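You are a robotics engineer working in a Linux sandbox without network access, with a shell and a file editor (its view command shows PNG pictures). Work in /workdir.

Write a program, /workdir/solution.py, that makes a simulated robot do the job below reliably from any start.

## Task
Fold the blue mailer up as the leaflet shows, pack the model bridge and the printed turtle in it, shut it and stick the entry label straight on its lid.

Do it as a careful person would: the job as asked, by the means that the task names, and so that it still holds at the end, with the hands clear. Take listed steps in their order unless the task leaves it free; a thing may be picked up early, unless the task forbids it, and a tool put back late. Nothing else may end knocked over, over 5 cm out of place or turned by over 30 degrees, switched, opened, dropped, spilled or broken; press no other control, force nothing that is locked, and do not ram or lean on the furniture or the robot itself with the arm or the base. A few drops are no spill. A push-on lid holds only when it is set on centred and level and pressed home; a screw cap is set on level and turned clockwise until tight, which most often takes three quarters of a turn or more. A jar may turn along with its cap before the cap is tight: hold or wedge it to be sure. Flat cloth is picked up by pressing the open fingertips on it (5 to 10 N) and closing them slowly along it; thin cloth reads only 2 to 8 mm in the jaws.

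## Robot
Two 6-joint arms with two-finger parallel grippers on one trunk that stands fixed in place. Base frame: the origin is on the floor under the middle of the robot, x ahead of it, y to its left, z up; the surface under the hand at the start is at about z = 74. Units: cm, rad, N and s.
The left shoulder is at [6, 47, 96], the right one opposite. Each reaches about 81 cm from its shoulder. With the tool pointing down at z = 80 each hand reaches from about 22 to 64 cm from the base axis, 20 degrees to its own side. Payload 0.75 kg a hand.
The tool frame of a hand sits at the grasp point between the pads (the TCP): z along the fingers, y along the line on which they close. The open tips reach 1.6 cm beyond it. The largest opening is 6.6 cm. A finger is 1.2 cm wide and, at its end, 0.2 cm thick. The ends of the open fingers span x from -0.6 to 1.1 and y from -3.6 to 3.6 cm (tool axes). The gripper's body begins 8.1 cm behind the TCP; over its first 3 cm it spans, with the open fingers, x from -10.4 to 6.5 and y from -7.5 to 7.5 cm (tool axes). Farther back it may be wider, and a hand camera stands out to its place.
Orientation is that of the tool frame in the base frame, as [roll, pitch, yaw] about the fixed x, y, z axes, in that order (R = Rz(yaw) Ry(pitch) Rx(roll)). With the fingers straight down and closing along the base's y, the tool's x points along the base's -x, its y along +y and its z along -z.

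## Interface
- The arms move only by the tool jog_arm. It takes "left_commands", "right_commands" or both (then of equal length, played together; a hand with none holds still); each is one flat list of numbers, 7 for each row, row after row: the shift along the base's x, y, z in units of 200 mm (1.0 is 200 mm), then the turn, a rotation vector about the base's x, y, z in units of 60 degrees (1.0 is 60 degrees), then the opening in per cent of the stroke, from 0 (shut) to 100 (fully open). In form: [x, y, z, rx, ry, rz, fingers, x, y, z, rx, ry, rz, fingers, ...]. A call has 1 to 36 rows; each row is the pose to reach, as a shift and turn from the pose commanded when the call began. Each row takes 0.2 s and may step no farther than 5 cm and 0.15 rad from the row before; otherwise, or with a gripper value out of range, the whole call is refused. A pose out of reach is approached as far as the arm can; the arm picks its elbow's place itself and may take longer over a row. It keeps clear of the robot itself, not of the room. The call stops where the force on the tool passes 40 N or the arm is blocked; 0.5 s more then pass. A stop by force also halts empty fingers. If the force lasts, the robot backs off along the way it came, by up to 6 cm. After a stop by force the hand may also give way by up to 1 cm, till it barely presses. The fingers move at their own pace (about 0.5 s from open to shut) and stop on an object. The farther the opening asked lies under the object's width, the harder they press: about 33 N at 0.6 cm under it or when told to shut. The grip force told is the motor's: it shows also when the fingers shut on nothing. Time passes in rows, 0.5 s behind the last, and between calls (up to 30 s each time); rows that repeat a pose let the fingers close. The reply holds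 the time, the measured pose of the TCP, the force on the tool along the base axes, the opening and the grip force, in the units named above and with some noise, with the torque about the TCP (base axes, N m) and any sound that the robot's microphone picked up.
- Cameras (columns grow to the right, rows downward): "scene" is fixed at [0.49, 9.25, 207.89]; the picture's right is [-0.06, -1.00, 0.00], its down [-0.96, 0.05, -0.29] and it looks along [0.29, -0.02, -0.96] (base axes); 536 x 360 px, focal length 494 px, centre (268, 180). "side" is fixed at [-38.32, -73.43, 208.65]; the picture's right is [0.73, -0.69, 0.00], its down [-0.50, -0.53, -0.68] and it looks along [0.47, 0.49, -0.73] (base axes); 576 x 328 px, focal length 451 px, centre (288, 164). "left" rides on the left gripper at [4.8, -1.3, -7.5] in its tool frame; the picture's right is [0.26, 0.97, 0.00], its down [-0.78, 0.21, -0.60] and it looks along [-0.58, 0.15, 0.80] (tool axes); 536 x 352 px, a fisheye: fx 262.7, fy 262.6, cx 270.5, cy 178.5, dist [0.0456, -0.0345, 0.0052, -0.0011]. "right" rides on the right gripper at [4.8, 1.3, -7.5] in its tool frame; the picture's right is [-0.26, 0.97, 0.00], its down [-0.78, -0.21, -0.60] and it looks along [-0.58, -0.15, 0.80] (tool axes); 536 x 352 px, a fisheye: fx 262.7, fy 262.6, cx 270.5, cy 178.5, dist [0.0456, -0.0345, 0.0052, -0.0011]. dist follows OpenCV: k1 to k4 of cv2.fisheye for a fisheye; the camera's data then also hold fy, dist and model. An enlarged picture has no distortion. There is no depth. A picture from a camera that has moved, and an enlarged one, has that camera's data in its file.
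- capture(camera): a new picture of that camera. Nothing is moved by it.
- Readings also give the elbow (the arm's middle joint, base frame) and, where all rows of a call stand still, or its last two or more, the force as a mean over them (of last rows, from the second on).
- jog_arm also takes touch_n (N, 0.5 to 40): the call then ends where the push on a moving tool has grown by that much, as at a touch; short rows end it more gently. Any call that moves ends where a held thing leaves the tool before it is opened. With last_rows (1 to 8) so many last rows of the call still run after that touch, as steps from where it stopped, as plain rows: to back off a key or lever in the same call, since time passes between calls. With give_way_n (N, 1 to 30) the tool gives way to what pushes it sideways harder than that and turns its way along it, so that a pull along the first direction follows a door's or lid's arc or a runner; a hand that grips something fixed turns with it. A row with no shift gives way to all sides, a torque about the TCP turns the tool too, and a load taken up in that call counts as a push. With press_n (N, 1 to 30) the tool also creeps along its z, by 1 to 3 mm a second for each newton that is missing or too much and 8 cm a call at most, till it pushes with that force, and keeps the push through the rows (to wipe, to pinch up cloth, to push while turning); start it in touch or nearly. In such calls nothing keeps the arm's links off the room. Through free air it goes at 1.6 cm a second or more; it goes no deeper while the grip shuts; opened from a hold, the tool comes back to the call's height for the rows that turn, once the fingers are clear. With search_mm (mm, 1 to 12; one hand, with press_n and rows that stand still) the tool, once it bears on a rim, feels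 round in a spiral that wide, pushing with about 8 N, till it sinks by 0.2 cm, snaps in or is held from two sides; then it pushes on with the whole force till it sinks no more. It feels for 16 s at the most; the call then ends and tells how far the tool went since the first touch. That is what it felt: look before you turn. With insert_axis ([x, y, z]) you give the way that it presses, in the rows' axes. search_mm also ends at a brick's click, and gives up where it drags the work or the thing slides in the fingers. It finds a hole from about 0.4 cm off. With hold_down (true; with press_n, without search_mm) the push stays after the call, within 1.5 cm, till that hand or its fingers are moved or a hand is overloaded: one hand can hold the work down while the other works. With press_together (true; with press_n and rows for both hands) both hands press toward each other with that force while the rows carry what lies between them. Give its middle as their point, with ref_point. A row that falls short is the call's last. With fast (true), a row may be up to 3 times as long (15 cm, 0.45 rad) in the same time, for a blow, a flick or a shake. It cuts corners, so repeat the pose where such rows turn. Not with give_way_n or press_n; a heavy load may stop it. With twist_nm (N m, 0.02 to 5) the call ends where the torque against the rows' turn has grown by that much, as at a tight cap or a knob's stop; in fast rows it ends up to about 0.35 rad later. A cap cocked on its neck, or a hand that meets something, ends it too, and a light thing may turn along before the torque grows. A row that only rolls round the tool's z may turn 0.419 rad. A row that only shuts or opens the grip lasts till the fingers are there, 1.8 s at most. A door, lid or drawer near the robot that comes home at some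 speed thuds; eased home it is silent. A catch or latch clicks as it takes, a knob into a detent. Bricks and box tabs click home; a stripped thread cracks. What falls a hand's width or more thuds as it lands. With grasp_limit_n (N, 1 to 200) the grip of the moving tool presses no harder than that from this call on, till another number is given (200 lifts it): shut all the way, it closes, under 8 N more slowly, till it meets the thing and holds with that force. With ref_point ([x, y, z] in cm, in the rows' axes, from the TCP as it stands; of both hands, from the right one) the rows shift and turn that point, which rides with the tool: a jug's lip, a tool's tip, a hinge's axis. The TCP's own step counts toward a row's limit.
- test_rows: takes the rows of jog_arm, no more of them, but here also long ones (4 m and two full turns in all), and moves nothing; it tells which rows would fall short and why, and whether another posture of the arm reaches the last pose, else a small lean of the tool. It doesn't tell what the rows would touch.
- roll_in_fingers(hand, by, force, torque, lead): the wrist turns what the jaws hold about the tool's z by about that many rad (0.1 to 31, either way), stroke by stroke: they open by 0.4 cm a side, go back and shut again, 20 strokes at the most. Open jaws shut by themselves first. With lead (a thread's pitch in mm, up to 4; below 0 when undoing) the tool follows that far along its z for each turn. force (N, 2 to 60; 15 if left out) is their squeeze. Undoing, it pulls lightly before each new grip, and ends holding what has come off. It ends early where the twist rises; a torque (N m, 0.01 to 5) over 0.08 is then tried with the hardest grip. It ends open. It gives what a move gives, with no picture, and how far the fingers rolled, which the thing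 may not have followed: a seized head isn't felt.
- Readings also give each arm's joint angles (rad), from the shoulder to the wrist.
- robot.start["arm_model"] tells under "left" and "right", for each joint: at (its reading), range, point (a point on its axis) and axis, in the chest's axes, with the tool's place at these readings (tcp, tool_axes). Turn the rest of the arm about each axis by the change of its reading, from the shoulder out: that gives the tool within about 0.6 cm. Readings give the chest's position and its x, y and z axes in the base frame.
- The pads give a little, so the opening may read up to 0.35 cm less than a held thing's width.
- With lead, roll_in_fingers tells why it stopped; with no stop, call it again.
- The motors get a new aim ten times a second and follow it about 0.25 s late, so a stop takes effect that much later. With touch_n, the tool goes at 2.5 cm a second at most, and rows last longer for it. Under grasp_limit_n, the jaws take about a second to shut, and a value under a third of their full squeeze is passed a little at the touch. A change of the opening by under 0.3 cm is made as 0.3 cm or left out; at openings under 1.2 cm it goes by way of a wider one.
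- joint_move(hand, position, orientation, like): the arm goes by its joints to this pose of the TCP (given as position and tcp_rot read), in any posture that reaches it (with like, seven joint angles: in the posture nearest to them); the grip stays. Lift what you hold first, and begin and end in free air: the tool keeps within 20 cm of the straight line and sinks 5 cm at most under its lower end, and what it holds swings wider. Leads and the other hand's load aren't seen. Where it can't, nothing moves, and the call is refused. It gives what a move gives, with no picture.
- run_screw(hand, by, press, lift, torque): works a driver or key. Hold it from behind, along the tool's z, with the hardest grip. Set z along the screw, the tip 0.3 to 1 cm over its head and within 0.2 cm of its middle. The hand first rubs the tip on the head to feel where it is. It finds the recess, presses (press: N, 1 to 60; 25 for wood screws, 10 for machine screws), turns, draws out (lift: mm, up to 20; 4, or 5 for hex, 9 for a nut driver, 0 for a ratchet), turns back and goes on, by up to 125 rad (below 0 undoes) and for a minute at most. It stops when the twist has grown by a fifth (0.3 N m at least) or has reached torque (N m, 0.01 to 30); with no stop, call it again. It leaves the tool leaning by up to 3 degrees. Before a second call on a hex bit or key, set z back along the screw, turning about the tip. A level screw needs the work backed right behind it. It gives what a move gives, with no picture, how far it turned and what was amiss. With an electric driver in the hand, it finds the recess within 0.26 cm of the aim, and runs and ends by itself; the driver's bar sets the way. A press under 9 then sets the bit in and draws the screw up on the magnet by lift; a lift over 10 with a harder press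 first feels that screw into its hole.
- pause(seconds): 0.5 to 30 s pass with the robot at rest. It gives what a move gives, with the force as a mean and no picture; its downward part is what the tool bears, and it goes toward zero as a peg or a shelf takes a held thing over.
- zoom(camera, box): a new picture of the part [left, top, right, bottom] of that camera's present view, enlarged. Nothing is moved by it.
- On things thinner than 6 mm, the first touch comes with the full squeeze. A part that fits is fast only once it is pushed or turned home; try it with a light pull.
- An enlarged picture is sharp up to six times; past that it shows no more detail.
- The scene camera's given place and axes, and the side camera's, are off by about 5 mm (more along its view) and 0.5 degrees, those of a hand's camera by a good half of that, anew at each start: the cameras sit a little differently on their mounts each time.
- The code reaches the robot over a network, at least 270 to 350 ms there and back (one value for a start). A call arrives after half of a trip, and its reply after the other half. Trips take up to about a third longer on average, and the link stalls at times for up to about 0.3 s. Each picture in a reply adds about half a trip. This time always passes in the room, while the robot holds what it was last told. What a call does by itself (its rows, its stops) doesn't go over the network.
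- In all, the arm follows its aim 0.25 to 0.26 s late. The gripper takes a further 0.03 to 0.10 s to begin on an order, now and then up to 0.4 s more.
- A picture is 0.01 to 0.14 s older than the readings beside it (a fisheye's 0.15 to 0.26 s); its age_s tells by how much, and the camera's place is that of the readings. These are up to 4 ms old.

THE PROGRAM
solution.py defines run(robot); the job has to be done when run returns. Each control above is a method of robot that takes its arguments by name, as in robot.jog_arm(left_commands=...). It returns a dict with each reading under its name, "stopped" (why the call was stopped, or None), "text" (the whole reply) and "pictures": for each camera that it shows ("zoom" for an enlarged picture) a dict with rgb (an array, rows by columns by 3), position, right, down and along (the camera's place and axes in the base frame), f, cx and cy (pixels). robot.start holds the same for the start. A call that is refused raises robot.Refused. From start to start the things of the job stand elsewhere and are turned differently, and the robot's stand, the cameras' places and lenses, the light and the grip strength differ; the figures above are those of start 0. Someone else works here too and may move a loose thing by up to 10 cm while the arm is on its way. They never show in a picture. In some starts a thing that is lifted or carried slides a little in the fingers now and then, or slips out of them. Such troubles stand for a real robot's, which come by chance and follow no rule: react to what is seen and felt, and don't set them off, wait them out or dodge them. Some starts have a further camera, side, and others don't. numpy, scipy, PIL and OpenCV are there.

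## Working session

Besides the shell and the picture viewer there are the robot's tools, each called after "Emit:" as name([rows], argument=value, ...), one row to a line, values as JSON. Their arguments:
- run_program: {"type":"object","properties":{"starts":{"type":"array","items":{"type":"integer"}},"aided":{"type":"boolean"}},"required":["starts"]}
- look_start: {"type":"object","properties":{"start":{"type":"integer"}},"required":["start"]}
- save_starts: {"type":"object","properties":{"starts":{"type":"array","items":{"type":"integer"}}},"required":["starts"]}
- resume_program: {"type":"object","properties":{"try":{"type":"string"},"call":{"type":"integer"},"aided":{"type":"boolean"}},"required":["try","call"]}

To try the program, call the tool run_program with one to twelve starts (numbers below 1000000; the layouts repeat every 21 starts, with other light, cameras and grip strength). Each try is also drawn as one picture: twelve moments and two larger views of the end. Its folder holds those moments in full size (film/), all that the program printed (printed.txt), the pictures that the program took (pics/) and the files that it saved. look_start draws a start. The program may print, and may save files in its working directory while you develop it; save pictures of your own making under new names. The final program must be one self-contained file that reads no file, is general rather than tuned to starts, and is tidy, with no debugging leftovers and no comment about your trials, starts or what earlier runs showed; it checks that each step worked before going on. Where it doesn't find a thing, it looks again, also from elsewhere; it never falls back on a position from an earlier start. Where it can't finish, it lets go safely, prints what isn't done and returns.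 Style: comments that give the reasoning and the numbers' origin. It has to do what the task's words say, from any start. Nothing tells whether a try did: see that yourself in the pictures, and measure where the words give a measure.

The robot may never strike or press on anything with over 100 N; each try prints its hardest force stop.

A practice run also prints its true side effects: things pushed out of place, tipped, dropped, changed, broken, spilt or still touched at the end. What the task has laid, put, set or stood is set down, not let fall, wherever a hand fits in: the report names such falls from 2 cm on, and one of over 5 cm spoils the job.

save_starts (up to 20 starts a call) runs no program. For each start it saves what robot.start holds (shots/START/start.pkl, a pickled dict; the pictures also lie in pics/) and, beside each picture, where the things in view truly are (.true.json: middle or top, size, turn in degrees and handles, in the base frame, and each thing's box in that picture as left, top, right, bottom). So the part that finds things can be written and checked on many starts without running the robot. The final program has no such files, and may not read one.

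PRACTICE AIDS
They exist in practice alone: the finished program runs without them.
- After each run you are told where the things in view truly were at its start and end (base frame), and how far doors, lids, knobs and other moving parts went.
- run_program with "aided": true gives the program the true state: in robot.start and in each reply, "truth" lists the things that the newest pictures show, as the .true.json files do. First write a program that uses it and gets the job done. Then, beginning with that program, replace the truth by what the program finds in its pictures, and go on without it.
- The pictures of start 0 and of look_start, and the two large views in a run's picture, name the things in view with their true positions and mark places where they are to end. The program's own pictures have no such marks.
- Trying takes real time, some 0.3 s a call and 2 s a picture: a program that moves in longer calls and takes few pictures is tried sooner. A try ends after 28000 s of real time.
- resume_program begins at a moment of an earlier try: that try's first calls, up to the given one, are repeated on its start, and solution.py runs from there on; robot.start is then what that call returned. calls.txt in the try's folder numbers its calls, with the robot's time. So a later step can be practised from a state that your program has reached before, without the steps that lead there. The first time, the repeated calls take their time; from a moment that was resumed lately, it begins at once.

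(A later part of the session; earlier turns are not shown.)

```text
truly, parts that move: blue mailer left front ear turns from 90 (shut) to 0 (open) degrees: -0 at the start, -0 to -0 on the way, -0 at the end; blue mailer left outer wall turns from 90 (shut) to 0 (open) degrees: -0 at the start, -0 to -0 on the way, -0 at the end; blue mailer left wall top turns from 90 (shut) to 0 (open) degrees: -0 at the start, -0 to -0 on the way, -0 at the end; blue mailer left inner wall turns from 90 (shut) to 0 (open) degrees: -0 at the start, -0 to -0 on the way, -0 at the end; blue mailer front wall turns from 90 (shut) to 0 (open) degrees: 0 at the start, 0 to 0 on the way, 0 at the end; blue mailer right outer wall turns from 90 (shut) to 0 (open) degrees: -0 at the start, -0 to -0 on the way, -0 at the end; blue mailer right front ear turns from 90 (shut) to 0 (open) degrees: -0 at the start, -0 to -0 on the way, -0 at the end; blue mailer right wall top turns from 90 (shut) to 0 (open) degrees: -0 at the start, -0 to -0 on the way, -0 at the end

start 9: the program ran to its end; ended at 84 s after 46 calls; force stops 0; side effects: none; picture: runs/068_start9/film.png
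truly, at the start (base frame, cm): blue mailer middle [30.5, -18.1, 74.1], turned -100.0 degrees; model bridge middle [42.2, 13.6, 74.9], turned -140.0 degrees; blue mailer inside top [30.9, -18.1, 74.3], turned -100.0 degrees; printed turtle middle [24.5, 15.7, 74.8], turned -97.0 degrees; entry label middle [45.0, -37.3, 81.5], turned -105.0 degrees; blue mailer left inner wall middle [33.5, -0.3, 74.1], turned to -0.0 degrees (shut 90.0, open 0.0); blue mailer left wall top middle [33.0, -3.4, 74.1], turned to -0.0 degrees (shut 90.0, open 0.0); blue mailer left outer wall middle [32.5, -6.5, 74.1], turned to -0.0 degrees (shut 90.0, open 0.0); blue mailer left back ear middle [39.5, -8.9, 74.1], turned to 0.0 degrees (shut 90.0, open 0.0); blue mailer left front ear middle [25.0, -6.5, 74.1], turned to -0.0 degrees (shut 90.0, open 0.0); blue mailer left lid wing middle [46.7, -10.9, 74.1], turned to 0.0 degrees (shut 90.0, open 0.0); blue mailer right back ear middle [36.0, -29.6, 74.1], turned to 0.0 degrees (shut 90.0, open 0.0); blue mailer back wall middle [37.9, -19.3, 74.1], turned to -0.0 degrees (shut 90.0, open 0.0); blue mailer right outer wall middle [28.5, -29.6, 74.1], turned to -0.0 degrees (shut 90.0, open 0.0); blue mailer right wall top middle [28.0, -32.7, 74.1], turned to -0.0 degrees (shut 90.0, open 0.0); blue mailer front wall middle [23.1, -16.8, 74.1], turned to 0.0 degrees (shut 90.0, open 0.0)
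truly, at the end (base frame, cm): blue mailer middle [30.5, -18.1, 74.1], turned -100.0 degrees; model bridge middle [42.2, 13.6, 74.9], turned -140.0 degrees; blue mailer inside top [30.9, -18.1, 74.3], turned -100.0 degrees; printed turtle middle [24.5, 15.7, 74.8], turned -97.0 degrees; entry label middle [45.0, -37.3, 81.5], turned -105.0 degrees; blue mailer right inner wall middle [27.5, -35.8, 74.1], turned to -0.0 degrees (shut 90.0, open 0.0); blue mailer right wall top middle [28.0, -32.7, 74.1], turned to -0.0 degrees (shut 90.0, open 0.0); blue mailer right outer wall middle [28.5, -29.6, 74.1], turned to -0.0 degrees (shut 90.0, open 0.0); blue mailer right back ear middle [36.0, -29.6, 74.1], turned to 0.0 degrees (shut 90.0, open 0.0); label feeder middle [49.7, -38.5, 77.7], turned -105.0 degrees; blue mailer right front ear middle [21.5, -27.2, 74.1], turned to -0.0 degrees (shut 90.0, open 0.0); blue mailer right lid wing middle [43.5, -30.2, 74.1], turned to 0.0 degrees (shut 90.0, open 0.0); blue mailer back wall middle [37.9, -19.3, 74.1], turned to -0.0 degrees (shut 90.0, open 0.0); blue mailer front wall middle [23.1, -16.8, 74.1], turned to 0.0 degrees (shut 90.0, open 0.0); blue mailer lid middle [45.1, -20.5, 74.1], turned to -0.0 degrees (shut 90.0, open 0.0); blue mailer tuck flap middle [52.0, -21.7, 74.1], turned to -0.0 degrees (shut 90.0, open 0.0)
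truly, parts that move: blue mailer left inner wall turns from 90 (shut) to 0 (open) degrees: -0 at the start, -0 to -0 on the way, -0 at the end; blue mailer left wall top turns from 90 (shut) to 0 (open) degrees: -0 at the start, -0 to -0 on the way, -0 at the end; blue mailer left outer wall turns from 90 (shut) to 0 (open) degrees: -0 at the start, -0 to -0 on the way, -0 at the end; blue mailer left back ear turns from 90 (shut) to 0 (open) degrees: 0 at the start, 0 to 0 on the way, 0 at the end; blue mailer left front ear turns from 90 (shut) to 0 (open) degrees: -0 at the start, -0 to -0 on the way, -0 at the end; blue mailer left lid wing turns from 90 (shut) to 0 (open) degrees: 0 at the start, 0 to 0 on the way, 0 at the end; blue mailer right back ear turns from 90 (shut) to 0 (open) degrees: 0 at the start, 0 to 0 on the way, 0 at the end; blue mailer back wall turns from 90 (shut) to 0 (open) degrees: -0 at the start, -0 to -0 on the way, -0 at the end

start 11: the program ran to its end; ended at 81 s after 41 calls; force stops 0; side effects: none; picture: runs/068_start11/film.png
truly, at the start (base frame, cm): blue mailer middle [42.2, 7.8, 74.1], turned 46.0 degrees; model bridge middle [53.2, 36.7, 74.9], turned 54.0 degrees; blue mailer inside top [42.0, 8.1, 74.3], turned 46.0 degrees; printed turtle middle [62.5, 12.3, 74.8], turned -155.0 degrees; entry label middle [47.5, -19.5, 81.5], turned -125.0 degrees; blue mailer left wall top middle [31.9, -2.9, 74.1], turned to -0.0 degrees (shut 90.0, open 0.0); blue mailer left inner wall middle [29.8, -5.2, 74.1], turned to 0.0 degrees (shut 90.0, open 0.0); blue mailer left front ear middle [40.3, -4.9, 74.1], turned to -0.0 degrees (shut 90.0, open 0.0); blue mailer left outer wall middle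 [34.1, -0.6, 74.1], turned to -0.0 degrees (shut 90.0, open 0.0); blue mailer left back ear middle [29.7, 5.3, 74.1], turned to 0.0 degrees (shut 90.0, open 0.0); blue mailer front wall middle [47.6, 2.6, 74.1], turned to 0.0 degrees (shut 90.0, open 0.0); label feeder middle [51.4, -22.2, 77.7], turned -125.0 degrees; blue mailer back wall middle [36.8, 13.0, 74.1], turned to -0.0 degrees (shut 90.0, open 0.0); blue mailer left lid wing middle [24.8, 11.0, 74.1], turned to 0.0 degrees (shut 90.0, open 0.0); blue mailer right lid wing middle [38.3, 25.1, 74.1], turned to 0.0 degrees (shut 90.0, open 0.0); blue mailer lid middle [31.5, 18.1, 74.1], turned to -0.0 degrees (shut 90.0, open 0.0)
truly, at the end (base frame, cm): blue mailer middle [42.2, 7.8, 74.1], turned 46.0 degrees; model bridge middle [53.2, 36.7, 74.9], turned 54.0 degrees; blue mailer inside top [42.0, 8.1, 74.3], turned 46.0 degrees; printed turtle middle [62.5, 12.3, 74.8], turned -155.0 degrees; entry label middle [47.5, -19.5, 81.5], turned -125.0 degrees; blue mailer tuck flap middle [26.5, 22.9, 74.1], turned to -0.0 degrees (shut 90.0, open 0.0); blue mailer right lid wing middle [38.3, 25.1, 74.1], turned to 0.0 degrees (shut 90.0, open 0.0); blue mailer lid middle [31.5, 18.1, 74.1], turned to -0.0 degrees (shut 90.0, open 0.0); blue mailer right back ear middle [44.2, 20.5, 74.1], turned to 0.0 degrees (shut 90.0, open 0.0); label feeder middle [51.4, -22.2, 77.7], turned -125.0 degrees; blue mailer back wall middle [36.8, 13.0, 74.1], turned to -0.0 degrees (shut 90.0, open 0.0)
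truly, parts that move: blue mailer left wall top turns from 90 (shut) to 0 (open) degrees: -0 at the start, -0 to -0 on the way, -0 at the end; blue mailer left inner wall turns from 90 (shut) to 0 (open) degrees: 0 at the start, 0 to 0 on the way, 0 at the end; blue mailer left front ear turns from 90 (shut) to 0 (open) degrees: -0 at the start, -0 to -0 on the way, -0 at the end; blue mailer left outer wall turns from 90 (shut) to 0 (open) degrees: -0 at the start, -0 to -0 on the way, -0 at the end; blue mailer left back ear turns from 90 (shut) to 0 (open) degrees: 0 at the start, 0 to 0 on the way, 0 at the end; blue mailer front wall turns from 90 (shut) to 0 (open) degrees: 0 at the start, 0 to 0 on the way, 0 at the end; blue mailer back wall turns from 90 (shut) to 0 (open) degrees: -0 at the start, -0 to -0 on the way, -0 at the end; blue mailer left lid wing turns from 90 (shut) to 0 (open) degrees: 0 at the start, 0 to 0 on the way, 0 at the end

start 12: the program ran to its end; ended at 83 s after 45 calls; force stops 0; side effects: none; picture: runs/068_start12/film.png
truly, at the start (base frame, cm): blue mailer middle [38.9, 7.0, 74.1], turned -106.0 degrees; model bridge middle [53.2, 34.7, 74.9], turned 105.0 degrees; blue mailer inside top [39.3, 6.9, 74.3], turned -106.0 degrees; printed turtle middle [43.7, 44.1, 74.8], turned 39.0 degrees; entry label middle [61.0, -20.6, 81.5], turned -99.0 degrees; blue mailer left inner wall middle [43.9, 24.3, 74.1], turned to -0.0 degrees (shut 90.0, open 0.0); blue mailer left wall top middle [43.1, 21.3, 74.1], turned to -0.0 degrees (shut 90.0, open 0.0); blue mailer left front ear middle [34.8, 19.1, 74.1], turned to -0.0 degrees (shut 90.0, open 0.0); blue mailer right front ear middle [28.9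, -1.0, 74.1], turned to -0.0 degrees (shut 90.0, open 0.0); blue mailer left outer wall middle [42.2, 18.2, 74.1], turned to -0.0 degrees (shut 90.0, open 0.0); blue mailer right outer wall middle [35.6, -4.2, 74.1], turned to -0.0 degrees (shut 90.0, open 0.0); blue mailer right wall top middle [34.7, -7.3, 74.1], turned to -0.0 degrees (shut 90.0, open 0.0); blue mailer right inner wall middle [33.9, -10.3, 74.1], turned to -0.0 degrees (shut 90.0, open 0.0); blue mailer front wall middle [31.7, 9.1, 74.1], turned to 0.0 degrees (shut 90.0, open 0.0); blue mailer right back ear middle [43.0, -5.1, 74.1], turned to 0.0 degrees (shut 90.0, open 0.0); blue mailer left back ear middle [48.9, 15.0, 74.1], turned to 0.0 degrees (shut 90.0, open 0.0)
truly, at the end (base frame, cm): blue mailer middle [38.9, 7.0, 74.1], turned -106.0 degrees; model bridge middle [53.2, 34.7, 74.9], turned 105.0 degrees; blue mailer inside top [39.3, 6.9, 74.3], turned -106.0 degrees; printed turtle middle [43.7, 44.1, 74.8], turned 39.0 degrees; entry label middle [61.0, -20.6, 81.5], turned -99.0 degrees; blue mailer left inner wall middle [43.9, 24.3, 74.1], turned to -0.0 degrees (shut 90.0, open 0.0); blue mailer left front ear middle [34.8, 19.1, 74.1], turned to -0.0 degrees (shut 90.0, open 0.0); blue mailer left wall top middle [43.1, 21.3, 74.1], turned to -0.0 degrees (shut 90.0, open 0.0); blue mailer left outer wall middle [42.2, 18.2, 74.1], turned to -0.0 degrees (shut 90.0, open 0.0)
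truly, parts that move: blue mailer left inner wall turns from 90 (shut) to 0 (open) degrees: -0 at the start, -0 to -0 on the way, -0 at the end; blue mailer left wall top turns from 90 (shut) to 0 (open) degrees: -0 at the start, -0 to -0 on the way, -0 at the end; blue mailer left front ear turns from 90 (shut) to 0 (open) degrees: -0 at the start, -0 to -0 on the way, -0 at the end; blue mailer right front ear turns from 90 (shut) to 0 (open) degrees: -0 at the start, -0 to -0 on the way, -0 at the end; blue mailer left outer wall turns from 90 (shut) to 0 (open) degrees: -0 at the start, -0 to -0 on the way, -0 at the end; blue mailer right outer wall turns from 90 (shut) to 0 (open) degrees: -0 at the start, -0 to -0 on the way, -0 at the end; blue mailer right wall top turns from 90 (shut) to 0 (open) degrees: -0 at the start, -0 to -0 on the way, -0 at the end; blue mailer right inner wall turns from 90 (shut) to 0 (open) degrees: -0 at the start, -0 to -0 on the way, -0 at the end

start 14: the program ran to its end; ended at 88 s after 47 calls; force stops 0; side effects: none; picture: runs/068_start14/film.png
truly, at the start (base frame, cm): blue mailer middle [37.8, 12.0, 74.1], turned -172.0 degrees; model bridge middle [35.0, 44.9, 74.9], turned 100.0 degrees; blue mailer inside top [37.9, 11.6, 74.3], turned -172.0 degrees; printed turtle middle [24.5, 37.9, 74.8], turned -34.0 degrees; entry label middle [35.6, -25.5, 81.5], turned -111.0 degrees; blue mailer right back ear middle [28.4, 3.3, 74.1], turned to 0.0 degrees (shut 90.0, open 0.0); blue mailer right outer wall middle [26.2, 10.4, 74.1], turned to -0.0 degrees (shut 90.0, open 0.0); blue mailer right lid wing middle [30.2, -4.0, 74.1], turned to 0.0 degrees (shut 90.0, open 0.0); blue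 mailer right wall top middle [23.1, 10.0, 74.1], turned to -0.0 degrees (shut 90.0, open 0.0); blue mailer back wall middle [38.9, 4.6, 74.1], turned to -0.0 degrees (shut 90.0, open 0.0); blue mailer right inner wall middle [20.0, 9.6, 74.1], turned to -0.0 degrees (shut 90.0, open 0.0); blue mailer lid middle [39.9, -2.7, 74.1], turned to -0.0 degrees (shut 90.0, open 0.0); blue mailer right front ear middle [26.4, 17.9, 74.1], turned to -0.0 degrees (shut 90.0, open 0.0); blue mailer tuck flap middle [40.8, -9.6, 74.1], turned to -0.0 degrees (shut 90.0, open 0.0); blue mailer front wall middle [36.8, 19.4, 74.1], turned to 0.0 degrees (shut 90.0, open 0.0); blue mailer left back ear middle [49.2, 6.2, 74.1], turned to 0.0 degrees (shut 90.0, open 0.0)
truly, at the end (base frame, cm): blue mailer middle [37.8, 12.0, 74.1], turned -172.0 degrees; model bridge middle [35.0, 44.9, 74.9], turned 100.0 degrees; blue mailer inside top [37.9, 11.6, 74.3], turned -172.0 degrees; printed turtle middle [24.5, 37.9, 74.8], turned -34.0 degrees; entry label middle [35.6, -25.5, 81.5], turned -111.0 degrees; label feeder middle [40.0, -27.3, 77.7], turned -111.0 degrees; blue mailer front wall middle [36.8, 19.4, 74.1], turned to 0.0 degrees (shut 90.0, open 0.0); blue mailer right front ear middle [26.4, 17.9, 74.1], turned to -0.0 degrees (shut 90.0, open 0.0); blue mailer left front ear middle [47.2, 20.7, 74.1], turned to -0.0 degrees (shut 90.0, open 0.0)
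truly, parts that move: blue mailer right back ear turns from 90 (shut) to 0 (open) degrees: 0 at the start, 0 to 0 on the way, 0 at the end; blue mailer right outer wall turns from 90 (shut) to 0 (open) degrees: -0 at the start, -0 to -0 on the way, -0 at the end; blue mailer right lid wing turns from 90 (shut) to 0 (open) degrees: 0 at the start, 0 to 0 on the way, 0 at the end; blue mailer right wall top turns from 90 (shut) to 0 (open) degrees: -0 at the start, -0 to -0 on the way, -0 at the end; blue mailer back wall turns from 90 (shut) to 0 (open) degrees: -0 at the start, -0 to -0 on the way, -0 at the end; blue mailer right inner wall turns from 90 (shut) to 0 (open) degrees: -0 at the start, -0 to -0 on the way, -0 at the end; blue mailer lid turns from 90 (shut) to 0 (open) degrees: -0 at the start, -0 to -0 on the way, -0 at the end; blue mailer right front ear turns from 90 (shut) to 0 (open) degrees: -0 at the start, -0 to -0 on the way, -0 at the end

start 19: the program ran to its end; ended at 84 s after 45 calls; force stops 0; side effects: none; picture: runs/068_start19/film.png
truly, at the start (base frame, cm): blue mailer middle [36.9, 4.8, 74.1], turned -91.0 degrees; model bridge middle [38.9, 35.0, 74.9], turned 71.0 degrees; blue mailer inside top [37.3, 4.8, 74.3], turned -91.0 degrees; printed turtle middle [52.4, 36.6, 74.8], turned 14.0 degrees; entry label middle [50.8, -24.1, 81.5], turned -113.0 degrees; blue mailer right outer wall middle [36.7, -6.9, 74.1], turned to -0.0 degrees (shut 90.0, open 0.0); blue mailer right wall top middle [36.6, -10.1, 74.1], turned to -0.0 degrees (shut 90.0, open 0.0); blue mailer right front ear middle [29.3, -5.5, 74.1], turned to -0.0 degrees (shut 90.0, open 0.0); blue mailer right inner wall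 middle [36.5, -13.2, 74.1], turned to -0.0 degrees (shut 90.0, open 0.0); blue mailer right back ear middle [44.0, -5.8, 74.1], turned to 0.0 degrees (shut 90.0, open 0.0); blue mailer front wall middle [29.4, 5.0, 74.1], turned to 0.0 degrees (shut 90.0, open 0.0); blue mailer back wall middle [44.4, 4.7, 74.1], turned to -0.0 degrees (shut 90.0, open 0.0); blue mailer left inner wall middle [37.2, 22.8, 74.1], turned to -0.0 degrees (shut 90.0, open 0.0); blue mailer right lid wing middle [51.5, -5.2, 74.1], turned to 0.0 degrees (shut 90.0, open 0.0); blue mailer left wall top middle [37.2, 19.7, 74.1], turned to -0.0 degrees (shut 90.0, open 0.0); blue mailer left outer wall middle [37.1, 16.5, 74.1], turned to -0.0 degrees (shut 90.0, open 0.0)
truly, at the end (base frame, cm): blue mailer middle [36.9, 4.8, 74.1], turned -91.0 degrees; model bridge middle [38.9, 35.0, 74.9], turned 71.0 degrees; blue mailer inside top [37.3, 4.8, 74.3], turned -91.0 degrees; printed turtle middle [52.4, 36.6, 74.8], turned 14.0 degrees; entry label middle [50.8, -24.1, 81.5], turned -113.0 degrees; blue mailer left inner wall middle [37.2, 22.8, 74.1], turned to -0.0 degrees (shut 90.0, open 0.0); blue mailer left wall top middle [37.2, 19.7, 74.1], turned to -0.0 degrees (shut 90.0, open 0.0); blue mailer left front ear middle [29.7, 15.5, 74.1], turned to -0.0 degrees (shut 90.0, open 0.0); blue mailer left outer wall middle [37.1, 16.5, 74.1], turned to -0.0 degrees (shut 90.0, open 0.0); label feeder middle [55.2, -25.9, 77.7], turned -113.0 degrees; blue mailer right inner wall middle [36.5, -13.2, 74.1], turned to -0.0 degrees (shut 90.0, open 0.0)
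truly, parts that move: blue mailer right outer wall turns from 90 (shut) to 0 (open) degrees: -0 at the start, -0 to -0 on the way, -0 at the end; blue mailer right wall top turns from 90 (shut) to 0 (open) degrees: -0 at the start, -0 to -0 on the way, -0 at the end; blue mailer right front ear turns from 90 (shut) to 0 (open) degrees: -0 at the start, -0 to -0 on the way, -0 at the end; blue mailer right inner wall turns from 90 (shut) to 0 (open) degrees: -0 at the start, -0 to -0 on the way, -0 at the end; blue mailer right back ear turns from 90 (shut) to 0 (open) degrees: 0 at the start, 0 to 0 on the way, 0 at the end; blue mailer front wall turns from 90 (shut) to 0 (open) degrees: 0 at the start, 0 to 0 on the way, 0 at the end; blue mailer back wall turns from 90 (shut) to 0 (open) degrees: -0 at the start, -0 to -0 on the way, -0 at the end; blue mailer left inner wall turns from 90 (shut) to 0 (open) degrees: -0 at the start, -0 to -0 on the way, -0 at the end
```

```bash
cd /workdir && ls && wc -l src/*.py dev/*.py
```

```text
__pycache__
dev
last.sh
mk.sh
mont.py
pics
runs
shots
solution.py
src
start0
   87 src/00_head.py
  276 src/10_motion.py
  122 src/15_room.py
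   71 src/20_mailer.py
  291 src/40_fold.py
   42 src/45_label.py
   92 src/60_job.py
   47 dev/calfit.py
   25 dev/calfit2.py
   38 dev/clear.py
   88 dev/des.py
  116 dev/dev.py
   40 dev/dry.py
   22 dev/e.py
   33 dev/e_back.py
   20 dev/e_back2.py
   21 dev/e_chain.py
   32 dev/e_ears.py
   12 dev/e_label.py
   15 dev/e_lid.py
   28 dev/e_overfold.py
   12 dev/e_press.py
   18 dev/e_roll.py
   34 dev/e_side.py
   22 dev/kin.py
   15 dev/lay.py
   90 dev/lib0.py
   38 dev/play.py
   16 dev/stiff.py
   19 dev/util.py
 1782 total
# NOTES (dev only)
Leaflet: 1 flat; 2 front+back wall up; 3 four ears in; 4 outer side walls up; 5 inner walls rolled over, tabs in floor slots;
6 lid's 2 side flaps + front tuck flap folded; 7 lid shut, all three flaps INSIDE; 8 label on lid (drawn right of centre, 7 cm side front-back).
mont.py out cols scale files... -> montage.  shots/0..19 saved starts.
Mailer yaw (truth) -90 = lid away from robot. starts with odd yaw: 1(15) 3(-142) 4(81) 5(102) 11(46) 14(-172) 17(-65)
```

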